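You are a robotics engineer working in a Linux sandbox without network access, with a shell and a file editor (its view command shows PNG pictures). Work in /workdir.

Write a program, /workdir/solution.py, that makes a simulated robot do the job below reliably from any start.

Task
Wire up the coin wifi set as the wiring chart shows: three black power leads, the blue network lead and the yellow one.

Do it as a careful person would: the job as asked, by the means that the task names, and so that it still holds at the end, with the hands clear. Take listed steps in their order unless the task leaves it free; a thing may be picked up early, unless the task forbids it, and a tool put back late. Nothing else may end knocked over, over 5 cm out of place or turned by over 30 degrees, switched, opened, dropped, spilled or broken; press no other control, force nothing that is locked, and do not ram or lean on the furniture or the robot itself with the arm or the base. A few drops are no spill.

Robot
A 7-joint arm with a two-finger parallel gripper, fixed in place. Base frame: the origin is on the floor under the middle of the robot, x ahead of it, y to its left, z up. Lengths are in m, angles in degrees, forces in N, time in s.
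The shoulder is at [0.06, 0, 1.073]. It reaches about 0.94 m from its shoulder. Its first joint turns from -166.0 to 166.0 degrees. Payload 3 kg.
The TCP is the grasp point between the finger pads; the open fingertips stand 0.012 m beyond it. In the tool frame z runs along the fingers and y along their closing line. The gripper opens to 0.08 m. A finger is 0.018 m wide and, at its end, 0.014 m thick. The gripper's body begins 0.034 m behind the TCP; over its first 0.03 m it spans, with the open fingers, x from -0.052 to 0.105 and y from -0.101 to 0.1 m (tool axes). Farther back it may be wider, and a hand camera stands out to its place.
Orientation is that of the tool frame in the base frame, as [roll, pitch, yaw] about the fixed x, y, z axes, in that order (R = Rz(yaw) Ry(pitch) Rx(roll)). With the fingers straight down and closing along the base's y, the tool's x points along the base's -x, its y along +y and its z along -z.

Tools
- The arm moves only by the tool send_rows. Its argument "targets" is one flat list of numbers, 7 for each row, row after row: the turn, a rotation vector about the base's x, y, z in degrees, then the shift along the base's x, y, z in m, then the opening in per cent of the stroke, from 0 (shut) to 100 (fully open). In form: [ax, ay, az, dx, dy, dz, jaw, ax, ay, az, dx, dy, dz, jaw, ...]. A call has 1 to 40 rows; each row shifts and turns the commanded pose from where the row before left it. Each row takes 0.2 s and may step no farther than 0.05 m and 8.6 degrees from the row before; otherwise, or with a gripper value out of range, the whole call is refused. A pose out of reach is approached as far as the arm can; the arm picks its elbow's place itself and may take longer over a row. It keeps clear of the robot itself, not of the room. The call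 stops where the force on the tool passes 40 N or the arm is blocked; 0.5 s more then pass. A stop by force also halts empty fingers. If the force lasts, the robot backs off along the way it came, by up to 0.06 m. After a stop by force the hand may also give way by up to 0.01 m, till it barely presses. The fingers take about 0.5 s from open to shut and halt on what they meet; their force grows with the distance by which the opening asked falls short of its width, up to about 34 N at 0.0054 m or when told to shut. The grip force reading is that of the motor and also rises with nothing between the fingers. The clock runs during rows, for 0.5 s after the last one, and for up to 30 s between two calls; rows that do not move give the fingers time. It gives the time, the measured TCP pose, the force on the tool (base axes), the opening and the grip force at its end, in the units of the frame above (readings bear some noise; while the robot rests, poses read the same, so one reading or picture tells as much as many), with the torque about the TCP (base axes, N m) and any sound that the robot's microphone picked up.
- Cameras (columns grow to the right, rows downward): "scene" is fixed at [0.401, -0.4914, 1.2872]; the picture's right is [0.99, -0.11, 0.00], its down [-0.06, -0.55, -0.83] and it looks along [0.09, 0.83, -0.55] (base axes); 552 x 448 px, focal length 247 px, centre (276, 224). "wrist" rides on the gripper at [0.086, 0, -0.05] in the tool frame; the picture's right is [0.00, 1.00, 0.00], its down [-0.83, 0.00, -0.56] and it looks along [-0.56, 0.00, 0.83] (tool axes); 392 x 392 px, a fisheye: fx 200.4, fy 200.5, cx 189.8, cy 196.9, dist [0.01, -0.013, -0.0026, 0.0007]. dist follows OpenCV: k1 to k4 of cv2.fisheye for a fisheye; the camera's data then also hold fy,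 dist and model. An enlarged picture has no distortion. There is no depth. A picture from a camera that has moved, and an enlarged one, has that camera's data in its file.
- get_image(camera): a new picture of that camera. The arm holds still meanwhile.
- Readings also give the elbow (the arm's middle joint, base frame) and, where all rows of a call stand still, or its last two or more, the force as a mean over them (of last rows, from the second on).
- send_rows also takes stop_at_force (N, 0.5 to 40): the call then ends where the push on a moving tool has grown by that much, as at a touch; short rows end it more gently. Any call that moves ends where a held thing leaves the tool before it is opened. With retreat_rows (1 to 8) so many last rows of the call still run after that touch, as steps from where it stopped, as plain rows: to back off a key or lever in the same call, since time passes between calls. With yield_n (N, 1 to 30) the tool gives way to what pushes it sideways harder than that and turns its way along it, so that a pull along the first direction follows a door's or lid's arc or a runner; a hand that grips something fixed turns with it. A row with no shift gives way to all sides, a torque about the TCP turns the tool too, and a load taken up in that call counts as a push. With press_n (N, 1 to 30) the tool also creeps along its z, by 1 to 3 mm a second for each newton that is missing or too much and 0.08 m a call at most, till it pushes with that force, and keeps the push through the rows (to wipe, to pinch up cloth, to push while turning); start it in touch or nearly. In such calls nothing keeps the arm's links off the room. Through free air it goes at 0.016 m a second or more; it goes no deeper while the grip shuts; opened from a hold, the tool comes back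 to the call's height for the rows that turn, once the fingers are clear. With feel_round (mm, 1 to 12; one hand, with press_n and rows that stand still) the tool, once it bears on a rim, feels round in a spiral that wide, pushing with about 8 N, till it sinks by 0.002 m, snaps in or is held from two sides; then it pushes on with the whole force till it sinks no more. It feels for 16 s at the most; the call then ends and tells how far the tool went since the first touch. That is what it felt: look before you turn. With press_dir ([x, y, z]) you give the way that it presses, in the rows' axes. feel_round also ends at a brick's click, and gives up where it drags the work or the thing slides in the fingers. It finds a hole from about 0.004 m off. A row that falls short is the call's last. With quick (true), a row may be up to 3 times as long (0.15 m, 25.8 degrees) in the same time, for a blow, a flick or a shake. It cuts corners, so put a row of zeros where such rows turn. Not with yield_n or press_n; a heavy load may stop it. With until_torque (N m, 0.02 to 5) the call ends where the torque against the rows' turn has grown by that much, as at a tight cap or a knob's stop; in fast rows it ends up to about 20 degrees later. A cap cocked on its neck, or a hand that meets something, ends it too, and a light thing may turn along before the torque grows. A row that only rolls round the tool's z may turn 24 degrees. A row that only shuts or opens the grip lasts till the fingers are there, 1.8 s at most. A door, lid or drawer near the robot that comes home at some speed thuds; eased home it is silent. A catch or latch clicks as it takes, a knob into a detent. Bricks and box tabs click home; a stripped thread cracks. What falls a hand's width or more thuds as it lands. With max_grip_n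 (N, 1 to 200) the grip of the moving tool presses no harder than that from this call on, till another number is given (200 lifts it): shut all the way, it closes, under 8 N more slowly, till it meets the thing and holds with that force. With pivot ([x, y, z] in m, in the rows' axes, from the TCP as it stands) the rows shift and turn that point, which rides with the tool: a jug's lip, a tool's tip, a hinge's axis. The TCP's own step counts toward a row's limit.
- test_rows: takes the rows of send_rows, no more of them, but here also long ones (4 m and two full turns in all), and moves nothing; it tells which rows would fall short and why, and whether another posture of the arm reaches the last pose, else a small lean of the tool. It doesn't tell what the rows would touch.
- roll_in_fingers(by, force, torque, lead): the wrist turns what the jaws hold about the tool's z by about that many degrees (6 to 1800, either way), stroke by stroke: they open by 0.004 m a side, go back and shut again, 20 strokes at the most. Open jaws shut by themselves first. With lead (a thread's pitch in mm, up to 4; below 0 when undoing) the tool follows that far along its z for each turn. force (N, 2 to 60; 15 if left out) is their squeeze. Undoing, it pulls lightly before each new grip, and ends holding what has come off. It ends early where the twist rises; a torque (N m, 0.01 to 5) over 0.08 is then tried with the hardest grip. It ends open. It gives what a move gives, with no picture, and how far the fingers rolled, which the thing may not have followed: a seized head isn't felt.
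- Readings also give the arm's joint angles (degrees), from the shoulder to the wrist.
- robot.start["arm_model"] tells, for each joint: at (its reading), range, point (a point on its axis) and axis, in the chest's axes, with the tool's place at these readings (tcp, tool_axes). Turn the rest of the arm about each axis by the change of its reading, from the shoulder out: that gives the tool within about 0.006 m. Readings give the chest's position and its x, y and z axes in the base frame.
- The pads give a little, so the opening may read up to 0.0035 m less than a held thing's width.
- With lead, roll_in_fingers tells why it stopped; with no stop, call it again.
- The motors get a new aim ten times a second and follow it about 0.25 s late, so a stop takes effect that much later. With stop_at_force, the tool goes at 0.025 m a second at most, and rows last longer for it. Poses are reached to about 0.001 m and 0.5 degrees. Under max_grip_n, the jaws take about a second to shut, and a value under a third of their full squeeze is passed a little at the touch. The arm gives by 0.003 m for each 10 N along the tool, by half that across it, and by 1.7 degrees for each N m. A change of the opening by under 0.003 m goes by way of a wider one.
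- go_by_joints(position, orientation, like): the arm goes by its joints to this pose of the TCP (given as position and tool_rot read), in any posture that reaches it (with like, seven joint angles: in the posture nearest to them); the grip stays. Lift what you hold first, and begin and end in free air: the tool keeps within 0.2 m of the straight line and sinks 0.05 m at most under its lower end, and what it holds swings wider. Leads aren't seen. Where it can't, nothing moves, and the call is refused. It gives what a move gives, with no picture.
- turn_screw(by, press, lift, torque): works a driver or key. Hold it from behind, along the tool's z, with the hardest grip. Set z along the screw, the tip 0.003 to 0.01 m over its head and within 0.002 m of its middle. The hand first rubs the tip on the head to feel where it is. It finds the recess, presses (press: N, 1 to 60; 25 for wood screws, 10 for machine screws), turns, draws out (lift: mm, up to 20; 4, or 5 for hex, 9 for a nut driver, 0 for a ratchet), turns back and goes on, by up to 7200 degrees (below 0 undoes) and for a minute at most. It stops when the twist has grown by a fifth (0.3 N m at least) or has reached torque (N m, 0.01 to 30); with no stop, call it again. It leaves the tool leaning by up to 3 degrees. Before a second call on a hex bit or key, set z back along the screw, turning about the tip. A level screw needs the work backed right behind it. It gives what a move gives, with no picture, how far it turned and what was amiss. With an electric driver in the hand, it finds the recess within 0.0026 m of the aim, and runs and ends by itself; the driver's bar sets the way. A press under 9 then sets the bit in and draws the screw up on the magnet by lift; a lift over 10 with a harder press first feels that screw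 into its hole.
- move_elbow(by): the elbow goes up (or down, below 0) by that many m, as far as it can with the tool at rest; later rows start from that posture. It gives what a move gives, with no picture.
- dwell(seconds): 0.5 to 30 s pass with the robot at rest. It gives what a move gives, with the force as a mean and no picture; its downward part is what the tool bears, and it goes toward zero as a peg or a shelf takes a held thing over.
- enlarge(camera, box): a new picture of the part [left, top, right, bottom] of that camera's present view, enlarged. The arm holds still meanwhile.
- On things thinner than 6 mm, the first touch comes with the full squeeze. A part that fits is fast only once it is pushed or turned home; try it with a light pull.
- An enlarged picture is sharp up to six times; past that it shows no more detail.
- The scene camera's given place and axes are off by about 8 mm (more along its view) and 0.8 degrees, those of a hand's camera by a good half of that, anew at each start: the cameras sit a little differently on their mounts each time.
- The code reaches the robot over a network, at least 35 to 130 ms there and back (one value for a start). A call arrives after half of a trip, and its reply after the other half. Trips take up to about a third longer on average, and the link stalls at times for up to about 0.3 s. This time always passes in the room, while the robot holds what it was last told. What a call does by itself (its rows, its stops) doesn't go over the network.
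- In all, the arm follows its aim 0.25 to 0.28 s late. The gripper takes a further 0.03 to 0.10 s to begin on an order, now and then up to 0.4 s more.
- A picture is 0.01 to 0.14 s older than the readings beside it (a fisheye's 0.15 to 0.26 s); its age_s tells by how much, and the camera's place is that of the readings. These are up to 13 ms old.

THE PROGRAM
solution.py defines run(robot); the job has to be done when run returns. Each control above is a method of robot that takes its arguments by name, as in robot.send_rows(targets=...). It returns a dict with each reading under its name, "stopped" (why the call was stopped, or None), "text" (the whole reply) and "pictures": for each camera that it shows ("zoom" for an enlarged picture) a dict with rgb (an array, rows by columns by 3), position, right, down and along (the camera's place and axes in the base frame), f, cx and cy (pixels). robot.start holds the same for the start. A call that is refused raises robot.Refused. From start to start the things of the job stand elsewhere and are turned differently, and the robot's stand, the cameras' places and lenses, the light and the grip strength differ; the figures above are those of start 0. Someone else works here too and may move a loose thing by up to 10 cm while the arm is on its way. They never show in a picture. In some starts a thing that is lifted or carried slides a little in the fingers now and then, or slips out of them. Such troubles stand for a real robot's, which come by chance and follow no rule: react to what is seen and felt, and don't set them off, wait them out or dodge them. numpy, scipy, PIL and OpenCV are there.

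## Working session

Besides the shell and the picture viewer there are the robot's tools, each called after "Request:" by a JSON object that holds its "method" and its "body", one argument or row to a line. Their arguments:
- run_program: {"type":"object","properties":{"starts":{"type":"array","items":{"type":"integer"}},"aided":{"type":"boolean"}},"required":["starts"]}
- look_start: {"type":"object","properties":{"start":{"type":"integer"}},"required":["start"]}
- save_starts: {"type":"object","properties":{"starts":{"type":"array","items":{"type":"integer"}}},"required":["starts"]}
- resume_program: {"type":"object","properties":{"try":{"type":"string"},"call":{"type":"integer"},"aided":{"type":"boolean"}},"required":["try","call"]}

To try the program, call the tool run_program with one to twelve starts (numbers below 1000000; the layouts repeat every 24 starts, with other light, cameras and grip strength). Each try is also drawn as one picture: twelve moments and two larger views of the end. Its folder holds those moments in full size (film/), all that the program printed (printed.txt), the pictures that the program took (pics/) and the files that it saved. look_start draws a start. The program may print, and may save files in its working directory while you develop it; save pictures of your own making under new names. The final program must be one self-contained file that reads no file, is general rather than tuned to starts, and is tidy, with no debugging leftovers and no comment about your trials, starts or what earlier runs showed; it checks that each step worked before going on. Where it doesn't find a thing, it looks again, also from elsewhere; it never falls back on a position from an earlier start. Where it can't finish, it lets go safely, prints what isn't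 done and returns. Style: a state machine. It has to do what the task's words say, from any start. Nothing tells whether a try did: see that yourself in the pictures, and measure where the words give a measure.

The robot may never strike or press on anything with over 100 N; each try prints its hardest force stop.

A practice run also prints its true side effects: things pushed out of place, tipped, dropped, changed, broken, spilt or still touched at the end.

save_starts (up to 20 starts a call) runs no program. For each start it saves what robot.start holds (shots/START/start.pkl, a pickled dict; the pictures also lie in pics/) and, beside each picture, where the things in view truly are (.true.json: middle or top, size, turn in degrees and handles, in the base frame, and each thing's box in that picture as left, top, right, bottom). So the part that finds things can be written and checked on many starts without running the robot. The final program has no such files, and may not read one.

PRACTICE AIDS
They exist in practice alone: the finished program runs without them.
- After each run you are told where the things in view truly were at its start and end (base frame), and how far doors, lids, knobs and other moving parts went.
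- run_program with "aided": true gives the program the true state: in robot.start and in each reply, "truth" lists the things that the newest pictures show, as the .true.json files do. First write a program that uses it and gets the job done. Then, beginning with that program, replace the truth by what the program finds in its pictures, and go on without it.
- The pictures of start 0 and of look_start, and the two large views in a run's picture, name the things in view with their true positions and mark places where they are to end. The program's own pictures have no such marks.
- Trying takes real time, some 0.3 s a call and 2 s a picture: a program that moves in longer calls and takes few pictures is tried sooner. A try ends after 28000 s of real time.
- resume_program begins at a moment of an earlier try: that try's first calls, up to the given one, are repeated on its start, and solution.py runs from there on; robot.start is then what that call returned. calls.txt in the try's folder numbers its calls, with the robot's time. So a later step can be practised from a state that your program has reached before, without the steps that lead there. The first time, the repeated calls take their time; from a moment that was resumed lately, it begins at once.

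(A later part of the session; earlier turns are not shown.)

Request:
{"method": "run_program", "body": {
  "starts": [3000,3001,3002,3003,3004,3005,3006,3007,3008,3009,3010,3011]
}}

```text
start 3000: the program ran to its end; ended at 649 s after 520 calls; force stops 0; side effects: none; picture: runs/057_start3000/film.png
truly, at the start (base frame, m): power lead middle [0.35, 0.571, 0.742]; power plug middle [0.443, 0.447, 0.746], turned -149.0 degrees; power plug middle [0.477, 0.467, 0.746], turned -149.0 degrees; power lead middle [0.536, 0.285, 0.744]; power plug middle [0.385, 0.346, 0.746], turned 63.0 degrees; power plug middle [0.406, 0.38, 0.746], turned 58.0 degrees; power lead middle [0.151, 0.391, 0.68]; power plug middle [0.28, 0.343, 0.746], turned 73.0 degrees; power plug middle [0.273, 0.386, 0.746], turned 86.0 degrees; blue network lead middle [0.248, 0.555, 0.742]; blue network plug middle [0.344, 0.429, 0.746], turned -136.0 degrees; blue network plug middle [0.372, 0.457, 0.746], turned -136.0 degrees; yellow network lead middle [0.555, 0.286, 0.744]; yellow network plug middle [0.481, 0.381, 0.746], turned 29.0 degrees; yellow network plug middle [0.534, 0.394, 0.746], turned 28.0 degrees
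truly, at the end (base frame, m): power lead middle [0.35, 0.485, 0.767]; power plug middle [0.379, 0.605, 0.766], turned -45.0 degrees; power plug middle [0.531, 0.453, 0.766], turned 134.0 degrees; power lead middle [0.522, 0.351, 0.752]; power plug middle [0.415, 0.57, 0.766], turned -44.0 degrees; power plug middle [0.738, 0.246, 0.766], turned -46.0 degrees; power lead middle [0.268, 0.548, 0.751]; power plug middle [0.255, 0.729, 0.766], turned 135.0 degrees; power plug middle [0.45, 0.535, 0.766], turned -46.0 degrees; blue network lead middle [0.373, 0.478, 0.763]; blue network plug middle [0.575, 0.412, 0.766], turned -45.0 degrees; blue network plug middle [0.299, 0.688, 0.766], turned -45.0 degrees; yellow network lead middle [0.601, 0.285, 0.752]; yellow network plug middle [0.7, 0.287, 0.767], turned -45.0 degrees; yellow network plug middle [0.617, 0.37, 0.766], turned -45.0 degrees

start 3001: the program ran to its end; ended at 1278 s after 912 calls; force stops 0; side effects: none; picture: runs/057_start3001/film.png
truly, at the start (base frame, m): power lead middle [0.255, 0.695, 0.743]; power plug middle [0.364, 0.576, 0.746], turned -130.0 degrees; power plug middle [0.39, 0.606, 0.746], turned -130.0 degrees; power lead middle [0.581, 0.304, 0.742]; power plug middle [0.443, 0.389, 0.746], turned 51.0 degrees; power plug middle [0.468, 0.42, 0.746], turned 51.0 degrees; power lead middle [0.149, 0.658, 0.742]; power plug middle [0.257, 0.538, 0.746], turned -131.0 degrees; power plug middle [0.283, 0.569, 0.746], turned -131.0 degrees; blue network lead middle [0.33, 0.607, 0.742]; blue network plug middle [0.44, 0.493, 0.746], turned -129.0 degrees; blue network plug middle [0.465, 0.524, 0.746], turned -129.0 degrees; yellow network lead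 middle [0.611, 0.403, 0.743]; yellow network plug middle [0.505, 0.444, 0.746], turned 59.0 degrees; yellow network plug middle [0.526, 0.478, 0.746], turned 59.0 degrees
truly, at the end (base frame, m): power lead middle [0.441, 0.529, 0.773]; power plug middle [0.379, 0.676, 0.766], turned 135.0 degrees; power plug middle [0.531, 0.524, 0.766], turned 135.0 degrees; power lead middle [0.507, 0.414, 0.749]; power plug middle [0.414, 0.641, 0.766], turned -44.0 degrees; power plug middle [0.738, 0.318, 0.765], turned -47.0 degrees; power lead middle [0.28, 0.609, 0.753]; power plug middle [0.255, 0.799, 0.766], turned 137.0 degrees; power plug middle [0.448, 0.605, 0.766], turned 133.0 degrees; blue network lead middle [0.392, 0.58, 0.754]; blue network plug middle [0.574, 0.483, 0.765], turned -47.0 degrees; blue network plug middle [0.299, 0.759, 0.766], turned -44.0 degrees; yellow network lead middle [0.599, 0.315, 0.757]; yellow network plug middle [0.7, 0.358, 0.765], turned -45.0 degrees; yellow network plug middle [0.617, 0.441, 0.766], turned 135.0 degrees

start 3002: the program ran to its end; ended at 571 s after 471 calls; force stops 0; side effects: none; picture: runs/057_start3002/film.png
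truly, at the start (base frame, m): power lead middle [0.319, 0.554, 0.742]; power lead middle [0.448, 0.164, 0.739]; power plug middle [0.384, 0.312, 0.746], turned 15.0 degrees; power plug middle [0.423, 0.323, 0.746], turned 15.0 degrees; power lead middle [0.1, 0.545, 0.742]; power plug middle [0.214, 0.427, 0.746], turned -129.0 degrees; power plug middle [0.232, 0.459, 0.746], turned -123.0 degrees; blue network lead middle [0.122, 0.579, 0.744]; blue network plug middle [0.26, 0.501, 0.746], turned -118.0 degrees; blue network plug middle [0.275, 0.538, 0.746], turned -112.0 degrees; yellow network lead middle [0.389, 0.318, 0.743]; yellow network plug middle [0.346, 0.423, 0.746], turned 12.0 degrees; yellow network plug middle [0.385, 0.432, 0.746], turned 12.0 degrees
truly, at the end (base frame, m): power lead middle [0.374, 0.515, 0.749]; power plug middle [0.531, 0.453, 0.765], turned -45.0 degrees; power plug middle [0.379, 0.605, 0.766], turned -45.0 degrees; power lead middle [0.508, 0.34, 0.748]; power plug middle [0.415, 0.57, 0.766], turned -45.0 degrees; power plug middle [0.738, 0.246, 0.766], turned -46.0 degrees; power lead middle [0.254, 0.526, 0.748]; power plug middle [0.45, 0.535, 0.765], turned -45.0 degrees; power plug middle [0.255, 0.729, 0.766], turned -45.0 degrees; blue network lead middle [0.356, 0.466, 0.751]; blue network plug middle [0.575, 0.412, 0.766], turned -45.0 degrees; blue network plug middle [0.299, 0.688, 0.766], turned -45.0 degrees; yellow network lead middle [0.603, 0.276, 0.759]; yellow network plug middle [0.7, 0.287, 0.766], turned 135.0 degrees; yellow network plug middle [0.617, 0.37, 0.766], turned -45.0 degrees

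start 3003: the program ran to its end; ended at 665 s after 516 calls; force stops 0; side effects: none; picture: runs/057_start3003/film.png
truly, at the start (base frame, m): power lead middle [0.117, 0.664, 0.742]; power plug middle [0.205, 0.538, 0.746], turned -153.0 degrees; power plug middle [0.241, 0.556, 0.746], turned -153.0 degrees; power lead middle [0.332, 0.312, 0.742]; power plug middle [0.237, 0.444, 0.746], turned 29.0 degrees; power plug middle [0.272, 0.463, 0.746], turned 29.0 degrees; power lead middle [0.007, 0.494, 0.742]; power plug middle [0.113, 0.371, 0.746], turned -132.0 degrees; power plug middle [0.14, 0.401, 0.746], turned -132.0 degrees; blue network lead middle [-0.012, 0.63, 0.742]; blue network plug middle [0.102, 0.52, 0.746], turned -127.0 degrees; blue network plug middle [0.126, 0.552, 0.746], turned -127.0 degrees; yellow network lead middle [0.459, 0.331, 0.743]; yellow network plug middle [0.353, 0.373, 0.746], turned 58.0 degrees; yellow network plug middle [0.374, 0.407, 0.746], turned 58.0 degrees
truly, at the end (base frame, m): power lead middle [0.177, 0.475, 0.748]; power plug middle [0.202, 0.641, 0.765], turned -45.0 degrees; power plug middle [0.354, 0.489, 0.766], turned -46.0 degrees; power lead middle [0.329, 0.374, 0.748]; power plug middle [0.238, 0.605, 0.766], turned -45.0 degrees; power plug middle [0.561, 0.282, 0.766], turned -45.0 degrees; power lead middle [0.088, 0.553, 0.752]; power plug middle [0.273, 0.57, 0.766], turned -46.0 degrees; power plug middle [0.079, 0.764, 0.766], turned -44.0 degrees; blue network lead middle [0.168, 0.512, 0.75]; blue network plug middle [0.398, 0.448, 0.765], turned -45.0 degrees; blue network plug middle [0.122, 0.724, 0.766], turned -45.0 degrees; yellow network lead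 middle [0.48, 0.303, 0.755]; yellow network plug middle [0.44, 0.405, 0.766], turned -45.0 degrees; yellow network plug middle [0.523, 0.323, 0.766], turned -45.0 degrees

start 3004: the program ran to its end; ended at 775 s after 570 calls; force stops 0; side effects: none; picture: runs/057_start3004/film.png
truly, at the start (base frame, m): power lead middle [0.282, 0.608, 0.742]; power plug middle [0.398, 0.492, 0.746], turned -114.0 degrees; power plug middle [0.415, 0.528, 0.746], turned -114.0 degrees; power lead middle [0.526, 0.224, 0.742]; power plug middle [0.39, 0.312, 0.746], turned 50.0 degrees; power plug middle [0.416, 0.343, 0.746], turned 50.0 degrees; power lead middle [0.222, 0.477, 0.742]; power plug middle [0.307, 0.349, 0.746], turned -155.0 degrees; power plug middle [0.344, 0.366, 0.746], turned -155.0 degrees; blue network lead middle [0.156, 0.645, 0.742]; blue network plug middle [0.259, 0.524, 0.746], turned -132.0 degrees; blue network plug middle [0.286, 0.554, 0.746], turned -132.0 degrees; yellow network lead middle [0.576, 0.346, 0.743]; yellow network plug middle [0.471, 0.391, 0.746], turned 57.0 degrees; yellow network plug middle [0.493, 0.424, 0.746], turned 57.0 degrees
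truly, at the end (base frame, m): power lead middle [0.338, 0.468, 0.75]; power plug middle [0.531, 0.453, 0.766], turned -46.0 degrees; power plug middle [0.379, 0.605, 0.766], turned -45.0 degrees; power lead middle [0.51, 0.343, 0.749]; power plug middle [0.415, 0.57, 0.766], turned -45.0 degrees; power plug middle [0.738, 0.246, 0.766], turned -45.0 degrees; power lead middle [0.277, 0.544, 0.754]; power plug middle [0.255, 0.729, 0.766], turned -45.0 degrees; power plug middle [0.45, 0.535, 0.766], turned -45.0 degrees; blue network lead middle [0.357, 0.486, 0.76]; blue network plug middle [0.299, 0.688, 0.766], turned -45.0 degrees; blue network plug middle [0.575, 0.412, 0.766], turned -45.0 degrees; yellow network lead middle [0.584, 0.25, 0.751]; yellow network plug middle [0.617, 0.369, 0.765], turned -45.0 degrees; yellow network plug middle [0.7, 0.287, 0.766], turned -45.0 degrees

start 3005: the program ran to its end; ended at 629 s after 508 calls; force stops 0; side effects: none; picture: runs/057_start3005/film.png
truly, at the start (base frame, m): power lead middle [0.377, 0.589, 0.761]; power plug middle [0.422, 0.453, 0.746], turned -158.0 degrees; power plug middle [0.459, 0.467, 0.746], turned -158.0 degrees; power lead middle [0.596, 0.244, 0.742]; power plug middle [0.444, 0.298, 0.746], turned 64.0 degrees; power plug middle [0.462, 0.333, 0.746], turned 64.0 degrees; power lead middle [0.242, 0.462, 0.742]; power plug middle [0.322, 0.322, 0.746], turned -143.0 degrees; power plug middle [0.354, 0.346, 0.746], turned -143.0 degrees; blue network lead middle [0.273, 0.572, 0.742]; blue network plug middle [0.33, 0.423, 0.746], turned -152.0 degrees; blue network plug middle [0.365, 0.442, 0.746], turned -152.0 degrees; yellow network lead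 middle [0.589, 0.342, 0.743]; yellow network plug middle [0.494, 0.405, 0.746], turned 46.0 degrees; yellow network plug middle [0.521, 0.434, 0.746], turned 46.0 degrees
truly, at the end (base frame, m): power lead middle [0.365, 0.516, 0.75]; power plug middle [0.379, 0.606, 0.766], turned -45.0 degrees; power plug middle [0.531, 0.454, 0.766], turned -48.0 degrees; power lead middle [0.526, 0.361, 0.755]; power plug middle [0.738, 0.247, 0.766], turned -46.0 degrees; power plug middle [0.414, 0.57, 0.766], turned -45.0 degrees; power lead middle [0.247, 0.539, 0.749]; power plug middle [0.45, 0.535, 0.766], turned -45.0 degrees; power plug middle [0.255, 0.729, 0.766], turned -45.0 degrees; blue network lead middle [0.361, 0.473, 0.751]; blue network plug middle [0.575, 0.412, 0.766], turned -45.0 degrees; blue network plug middle [0.299, 0.688, 0.766], turned -45.0 degrees; yellow network lead middle [0.58, 0.253, 0.751]; yellow network plug middle [0.617, 0.369, 0.767], turned -44.0 degrees; yellow network plug middle [0.699, 0.287, 0.765], turned -46.0 degrees

start 3006: the program ran to its end; ended at 726 s after 539 calls; force stops 0; side effects: none; picture: runs/057_start3006/film.png
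truly, at the start (base frame, m): power lead middle [0.329, 0.663, 0.742]; power plug middle [0.409, 0.532, 0.746], turned -157.0 degrees; power plug middle [0.446, 0.548, 0.746], turned -157.0 degrees; power lead middle [0.653, 0.273, 0.742]; power plug middle [0.526, 0.372, 0.746], turned 45.0 degrees; power plug middle [0.554, 0.401, 0.746], turned 45.0 degrees; power lead middle [0.218, 0.54, 0.742]; power plug middle [0.309, 0.414, 0.746], turned -149.0 degrees; power plug middle [0.344, 0.435, 0.746], turned -149.0 degrees; blue network lead middle [0.206, 0.664, 0.742]; blue network plug middle [0.288, 0.528, 0.746], turned -141.0 degrees; blue network plug middle [0.32, 0.553, 0.746], turned -141.0 degrees; yellow network lead middle [0.602, 0.407, 0.743]; yellow network plug middle [0.508, 0.471, 0.746], turned 45.0 degrees; yellow network plug middle [0.536, 0.5, 0.746], turned 45.0 degrees
truly, at the end (base frame, m): power lead middle [0.356, 0.512, 0.749]; power plug middle [0.379, 0.676, 0.766], turned -45.0 degrees; power plug middle [0.531, 0.524, 0.766], turned -45.0 degrees; power lead middle [0.508, 0.412, 0.751]; power plug middle [0.415, 0.641, 0.766], turned -45.0 degrees; power plug middle [0.738, 0.317, 0.766], turned -45.0 degrees; power lead middle [0.259, 0.593, 0.749]; power plug middle [0.45, 0.605, 0.766], turned -45.0 degrees; power plug middle [0.255, 0.8, 0.766], turned -45.0 degrees; blue network lead middle [0.35, 0.544, 0.763]; blue network plug middle [0.575, 0.483, 0.766], turned 135.0 degrees; blue network plug middle [0.299, 0.759, 0.765], turned -45.0 degrees; yellow network lead middle [0.584, 0.321, 0.752]; yellow network plug middle [0.617, 0.44, 0.767], turned -45.0 degrees; yellow network plug middle [0.7, 0.358, 0.766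], turned -45.0 degrees

start 3007: the program ran to its end; ended at 796 s after 604 calls; force stops 0; side effects: none; picture: runs/057_start3007/film.png
truly, at the start (base frame, m): power lead middle [0.143, 0.647, 0.744]; power plug middle [0.243, 0.526, 0.746], turned -143.0 degrees; power plug middle [0.275, 0.55, 0.746], turned -143.0 degrees; power lead middle [0.377, 0.293, 0.744]; power plug middle [0.221, 0.351, 0.746], turned 58.0 degrees; power plug middle [0.244, 0.372, 0.746], turned 69.0 degrees; power lead middle [-0.047, 0.552, 0.742]; power plug middle [0.067, 0.438, 0.746], turned -128.0 degrees; power plug middle [0.092, 0.47, 0.746], turned -128.0 degrees; blue network lead middle [0.118, 0.609, 0.742]; blue network plug middle [0.188, 0.467, 0.746], turned -146.0 degrees; blue network plug middle [0.222, 0.489, 0.746], turned -146.0 degrees; yellow network lead middle [0.343, 0.332, 0.743]; yellow network plug middle [0.276, 0.421, 0.746], turned 22.0 degrees; yellow network plug middle [0.312, 0.446, 0.746], turned 29.0 degrees
truly, at the end (base frame, m): power lead middle [0.23, 0.451, 0.751]; power plug middle [0.202, 0.641, 0.766], turned -45.0 degrees; power plug middle [0.354, 0.488, 0.766], turned -44.0 degrees; power lead middle [0.322, 0.38, 0.756]; power plug middle [0.237, 0.604, 0.767], turned 139.0 degrees; power plug middle [0.56, 0.282, 0.766], turned -48.0 degrees; power lead middle [0.072, 0.567, 0.749]; power plug middle [0.273, 0.57, 0.766], turned -45.0 degrees; power plug middle [0.078, 0.764, 0.765], turned -45.0 degrees; blue network lead middle [0.201, 0.504, 0.756]; blue network plug middle [0.122, 0.723, 0.766], turned -45.0 degrees; blue network plug middle [0.398, 0.447, 0.767], turned -45.0 degrees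; yellow network lead middle [0.402, 0.291, 0.752]; yellow network plug middle [0.44, 0.405, 0.766], turned -45.0 degrees; yellow network plug middle [0.523, 0.322, 0.766], turned -45.0 degrees

start 3008: the program ran to its end; ended at 970 s after 682 calls; force stops 0; side effects: none; picture: runs/057_start3008/film.png
truly, at the start (base frame, m): power lead middle [0.56, 0.326, 0.742]; power plug middle [0.523, 0.169, 0.746], turned 174.0 degrees; power plug middle [0.563, 0.165, 0.746], turned 174.0 degrees; power lead middle [0.53, -0.206, 0.742]; power plug middle [0.436, -0.074, 0.746], turned 30.0 degrees; power plug middle [0.459, -0.062, 0.746], turned 29.0 degrees; power lead middle [0.488, 0.179, 0.745]; power plug middle [0.407, 0.042, 0.746], turned 158.0 degrees; power plug middle [0.445, 0.027, 0.746], turned 158.0 degrees; blue network lead middle [0.399, 0.317, 0.742]; blue network plug middle [0.418, 0.16, 0.746], turned -166.0 degrees; blue network plug middle [0.457, 0.169, 0.746], turned -166.0 degrees; yellow network lead middle [0.539, -0.079, 0.743]; yellow network plug middle [0.513, 0.031, 0.746], turned 4.0 degrees; yellow network plug middle [0.553, 0.035, 0.746], turned 3.0 degrees
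truly, at the end (base frame, m): power lead middle [0.465, 0.251, 0.763]; power plug middle [0.596, 0.11, 0.766], turned 90.0 degrees; power plug middle [0.596, 0.385, 0.766], turned -90.0 degrees; power lead middle [0.535, -0.079, 0.766]; power plug middle [0.596, 0.158, 0.766], turned 94.0 degrees; power plug middle [0.596, -0.298, 0.766], turned -91.0 degrees; power lead middle [0.448, 0.117, 0.749]; power plug middle [0.596, -0.005, 0.766], turned -89.0 degrees; power plug middle [0.596, 0.21, 0.766], turned -89.0 degrees; blue network lead middle [0.498, 0.124, 0.755]; blue network plug middle [0.598, 0.325, 0.766], turned -90.0 degrees; blue network plug middle [0.598, -0.065, 0.766], turned -89.0 degrees; yellow network lead middle [0.567, -0.167, 0.772]; yellow network plug middle [0.598, -0.242, 0.767], turned 89.0 degrees; yellow network plug middle [0.597, -0.125, 0.766], turned -92.0 degrees

start 3009: the program ran to its end; ended at 854 s after 638 calls; force stops 0; side effects: none; picture: runs/057_start3009/film.png
truly, at the start (base frame, m): power lead middle [0.161, 0.632, 0.742]; power plug middle [0.279, 0.521, 0.746], turned -126.0 degrees; power plug middle [0.302, 0.553, 0.746], turned -127.0 degrees; power lead middle [0.383, 0.203, 0.742]; power plug middle [0.299, 0.341, 0.746], turned 25.0 degrees; power plug middle [0.335, 0.357, 0.746], turned 25.0 degrees; power lead middle [0.108, 0.498, 0.742]; power plug middle [0.193, 0.36, 0.746], turned -141.0 degrees; power plug middle [0.224, 0.385, 0.746], turned -141.0 degrees; blue network lead middle [0.255, 0.587, 0.744]; blue network plug middle [0.286, 0.437, 0.746], turned -162.0 degrees; blue network plug middle [0.324, 0.45, 0.746], turned -162.0 degrees; yellow network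 lead middle [0.475, 0.313, 0.743]; yellow network plug middle [0.397, 0.396, 0.746], turned 33.0 degrees; yellow network plug middle [0.431, 0.418, 0.746], turned 33.0 degrees
truly, at the end (base frame, m): power lead middle [0.207, 0.593, 0.759]; power plug middle [0.149, 0.765, 0.766], turned -46.0 degrees; power plug middle [0.344, 0.57, 0.766], turned 136.0 degrees; power lead middle [0.402, 0.373, 0.749]; power plug middle [0.308, 0.605, 0.766], turned -44.0 degrees; power plug middle [0.632, 0.282, 0.766], turned -46.0 degrees; power lead middle [0.241, 0.459, 0.748]; power plug middle [0.425, 0.489, 0.766], turned -45.0 degrees; power plug middle [0.273, 0.641, 0.766], turned -45.0 degrees; blue network lead middle [0.247, 0.516, 0.762]; blue network plug middle [0.193, 0.724, 0.766], turned -45.0 degrees; blue network plug middle [0.469, 0.448, 0.766], turned -45.0 degrees; yellow network lead middle [0.474, 0.29, 0.752]; yellow network plug middle [0.511, 0.405, 0.766], turned -45.0 degrees; yellow network plug middle [0.594, 0.323, 0.766], turned -45.0 degrees

start 3010: the program ran to its end; ended at 1458 s after 981 calls; force stops 0; side effects: none; picture: runs/057_start3010/film.png
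truly, at the start (base frame, m): power lead middle [0.261, 0.566, 0.743]; power plug middle [0.387, 0.467, 0.746], turned -121.0 degrees; power plug middle [0.41, 0.5, 0.746], turned -121.0 degrees; power lead middle [0.426, 0.289, 0.744]; power plug middle [0.293, 0.38, 0.746], turned 47.0 degrees; power plug middle [0.32, 0.412, 0.746], turned 50.0 degrees; power lead middle [0.113, 0.374, 0.697]; power plug middle [0.243, 0.301, 0.746], turned 69.0 degrees; power plug middle [0.247, 0.34, 0.746], turned 75.0 degrees; blue network lead middle [0.135, 0.614, 0.743]; blue network plug middle [0.219, 0.477, 0.746], turned -142.0 degrees; blue network plug middle [0.245, 0.503, 0.746], turned -137.0 degrees; yellow network lead middle [0.478, 0.273, 0.744]; yellow network plug middle [0.422, 0.378, 0.746], turned 13.0 degrees; yellow network plug middle [0.467, 0.38, 0.746], turned 29.0 degrees
truly, at the end (base frame, m): power lead middle [0.176, 0.55, 0.753]; power plug middle [0.184, 0.729, 0.766], turned -45.0 degrees; power plug middle [0.379, 0.535, 0.766], turned 135.0 degrees; power lead middle [0.474, 0.373, 0.759]; power plug middle [0.667, 0.246, 0.766], turned 133.0 degrees; power plug middle [0.343, 0.569, 0.766], turned 136.0 degrees; power lead middle [0.288, 0.429, 0.75]; power plug middle [0.308, 0.605, 0.765], turned 133.0 degrees; power plug middle [0.46, 0.454, 0.766], turned -45.0 degrees; blue network lead middle [0.288, 0.466, 0.752]; blue network plug middle [0.228, 0.688, 0.766], turned -45.0 degrees; blue network plug middle [0.504, 0.412, 0.766], turned 135.0 degrees; yellow network lead middle [0.523, 0.257, 0.77]; yellow network plug middle [0.547, 0.37, 0.766], turned -45.0 degrees; yellow network plug middle [0.629, 0.287, 0.766],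 turned -45.0 degrees

start 3011: the program ran to its end; ended at 640 s after 504 calls; force stops 0; side effects: none; picture: runs/057_start3011/film.png
truly, at the start (base frame, m): power lead middle [0.137, 0.555, 0.746]; power plug middle [0.267, 0.464, 0.746], turned 52.0 degrees; power plug middle [0.288, 0.5, 0.746], turned 68.0 degrees; power lead middle [0.442, 0.249, 0.742]; power plug middle [0.348, 0.381, 0.746], turned 29.0 degrees; power plug middle [0.383, 0.4, 0.746], turned 29.0 degrees; power lead middle [0.204, 0.378, 0.742]; power plug middle [0.312, 0.276, 0.746], turned -148.0 degrees; power plug middle [0.346, 0.297, 0.746], turned -148.0 degrees; blue network lead middle [0.081, 0.568, 0.743]; blue network plug middle [0.166, 0.43, 0.746], turned -141.0 degrees; blue network plug middle [0.176, 0.45, 0.746], turned -141.0 degrees; yellow network lead middle [0.488, 0.212, 0.744]; yellow network plug middle [0.409, 0.294, 0.746], turned 34.0 degrees; yellow network plug middle [0.443, 0.316, 0.746], turned 34.0 degrees
truly, at the end (base frame, m): power lead middle [0.198, 0.473, 0.752]; power plug middle [0.379, 0.464, 0.765], turned 135.0 degrees; power plug middle [0.185, 0.658, 0.766], turned 135.0 degrees; power lead middle [0.438, 0.269, 0.749]; power plug middle [0.344, 0.499, 0.766], turned -44.0 degrees; power plug middle [0.668, 0.175, 0.765], turned -45.0 degrees; power lead middle [0.29, 0.344, 0.749]; power plug middle [0.46, 0.383, 0.766], turned -45.0 degrees; power plug middle [0.308, 0.535, 0.765], turned -45.0 degrees; blue network lead middle [0.277, 0.408, 0.755]; blue network plug middle [0.504, 0.341, 0.765], turned -44.0 degrees; blue network plug middle [0.228, 0.617, 0.766], turned -45.0 degrees; yellow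 network lead middle [0.513, 0.18, 0.752]; yellow network plug middle [0.546, 0.299, 0.767], turned -45.0 degrees; yellow network plug middle [0.629, 0.216, 0.766], turned -45.0 degrees
```

```bash
cd /workdir && cat dev/t91.py | head -30 && (python3 dev/t91.py 057 || python3 dev/t91.py 57); for d in runs/057_start*; do echo $d $(cat $d/printed.txt | head -3); done
```

```text
exec(open('/workdir/dev/lib.py').read())
# unaided runs: mosaic of the last scan, with the row found from that scan's wide picture
def files(d): return [f for f in sorted(glob.glob(d+'/pics/*.png'),key=lambda f:int(os.path.basename(f).split('_')[0])) if not os.path.basename(f).startswith('000')]
def photo(F,row,res):
    V=[load(f) for f in F]
    y,x=np.meshgrid(.56-np.arange(int(.90/res))*res,.03-np.arange(round(.35/res))*res)
    G=row.world(np.stack([x,y,0*x+.002],-1)); best=np.full(x.shape,-1e9); im=np.zeros(x.shape+(3,),np.uint8)
    for v in V:
        uv=v.pixel(G); d=np.minimum(uv.min(-1),(392-uv).min(-1)); k=d>best; best[k]=d[k]; im[k]=v.sample(G)[k]
    return im
if __name__=='__main__':
    ims=[]
    for d in sorted(glob.glob(f'/workdir/runs/{sys.argv[1]}*')):
        F=files(d); row,_=find_row([load(F[-11])])
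        im=photo(F[-10:],row,.0014); cv2.putText(im,d[-4:],(5,240),0,.6,(255,0,0),2); ims.append(im)
    save(tile(ims,3))
runs/057_start3000
runs/057_start3001
runs/057_start3002
runs/057_start3003
runs/057_start3004
runs/057_start3005
runs/057_start3006
runs/057_start3007
runs/057_start3008
runs/057_start3009
runs/057_start3010
runs/057_start3011
```

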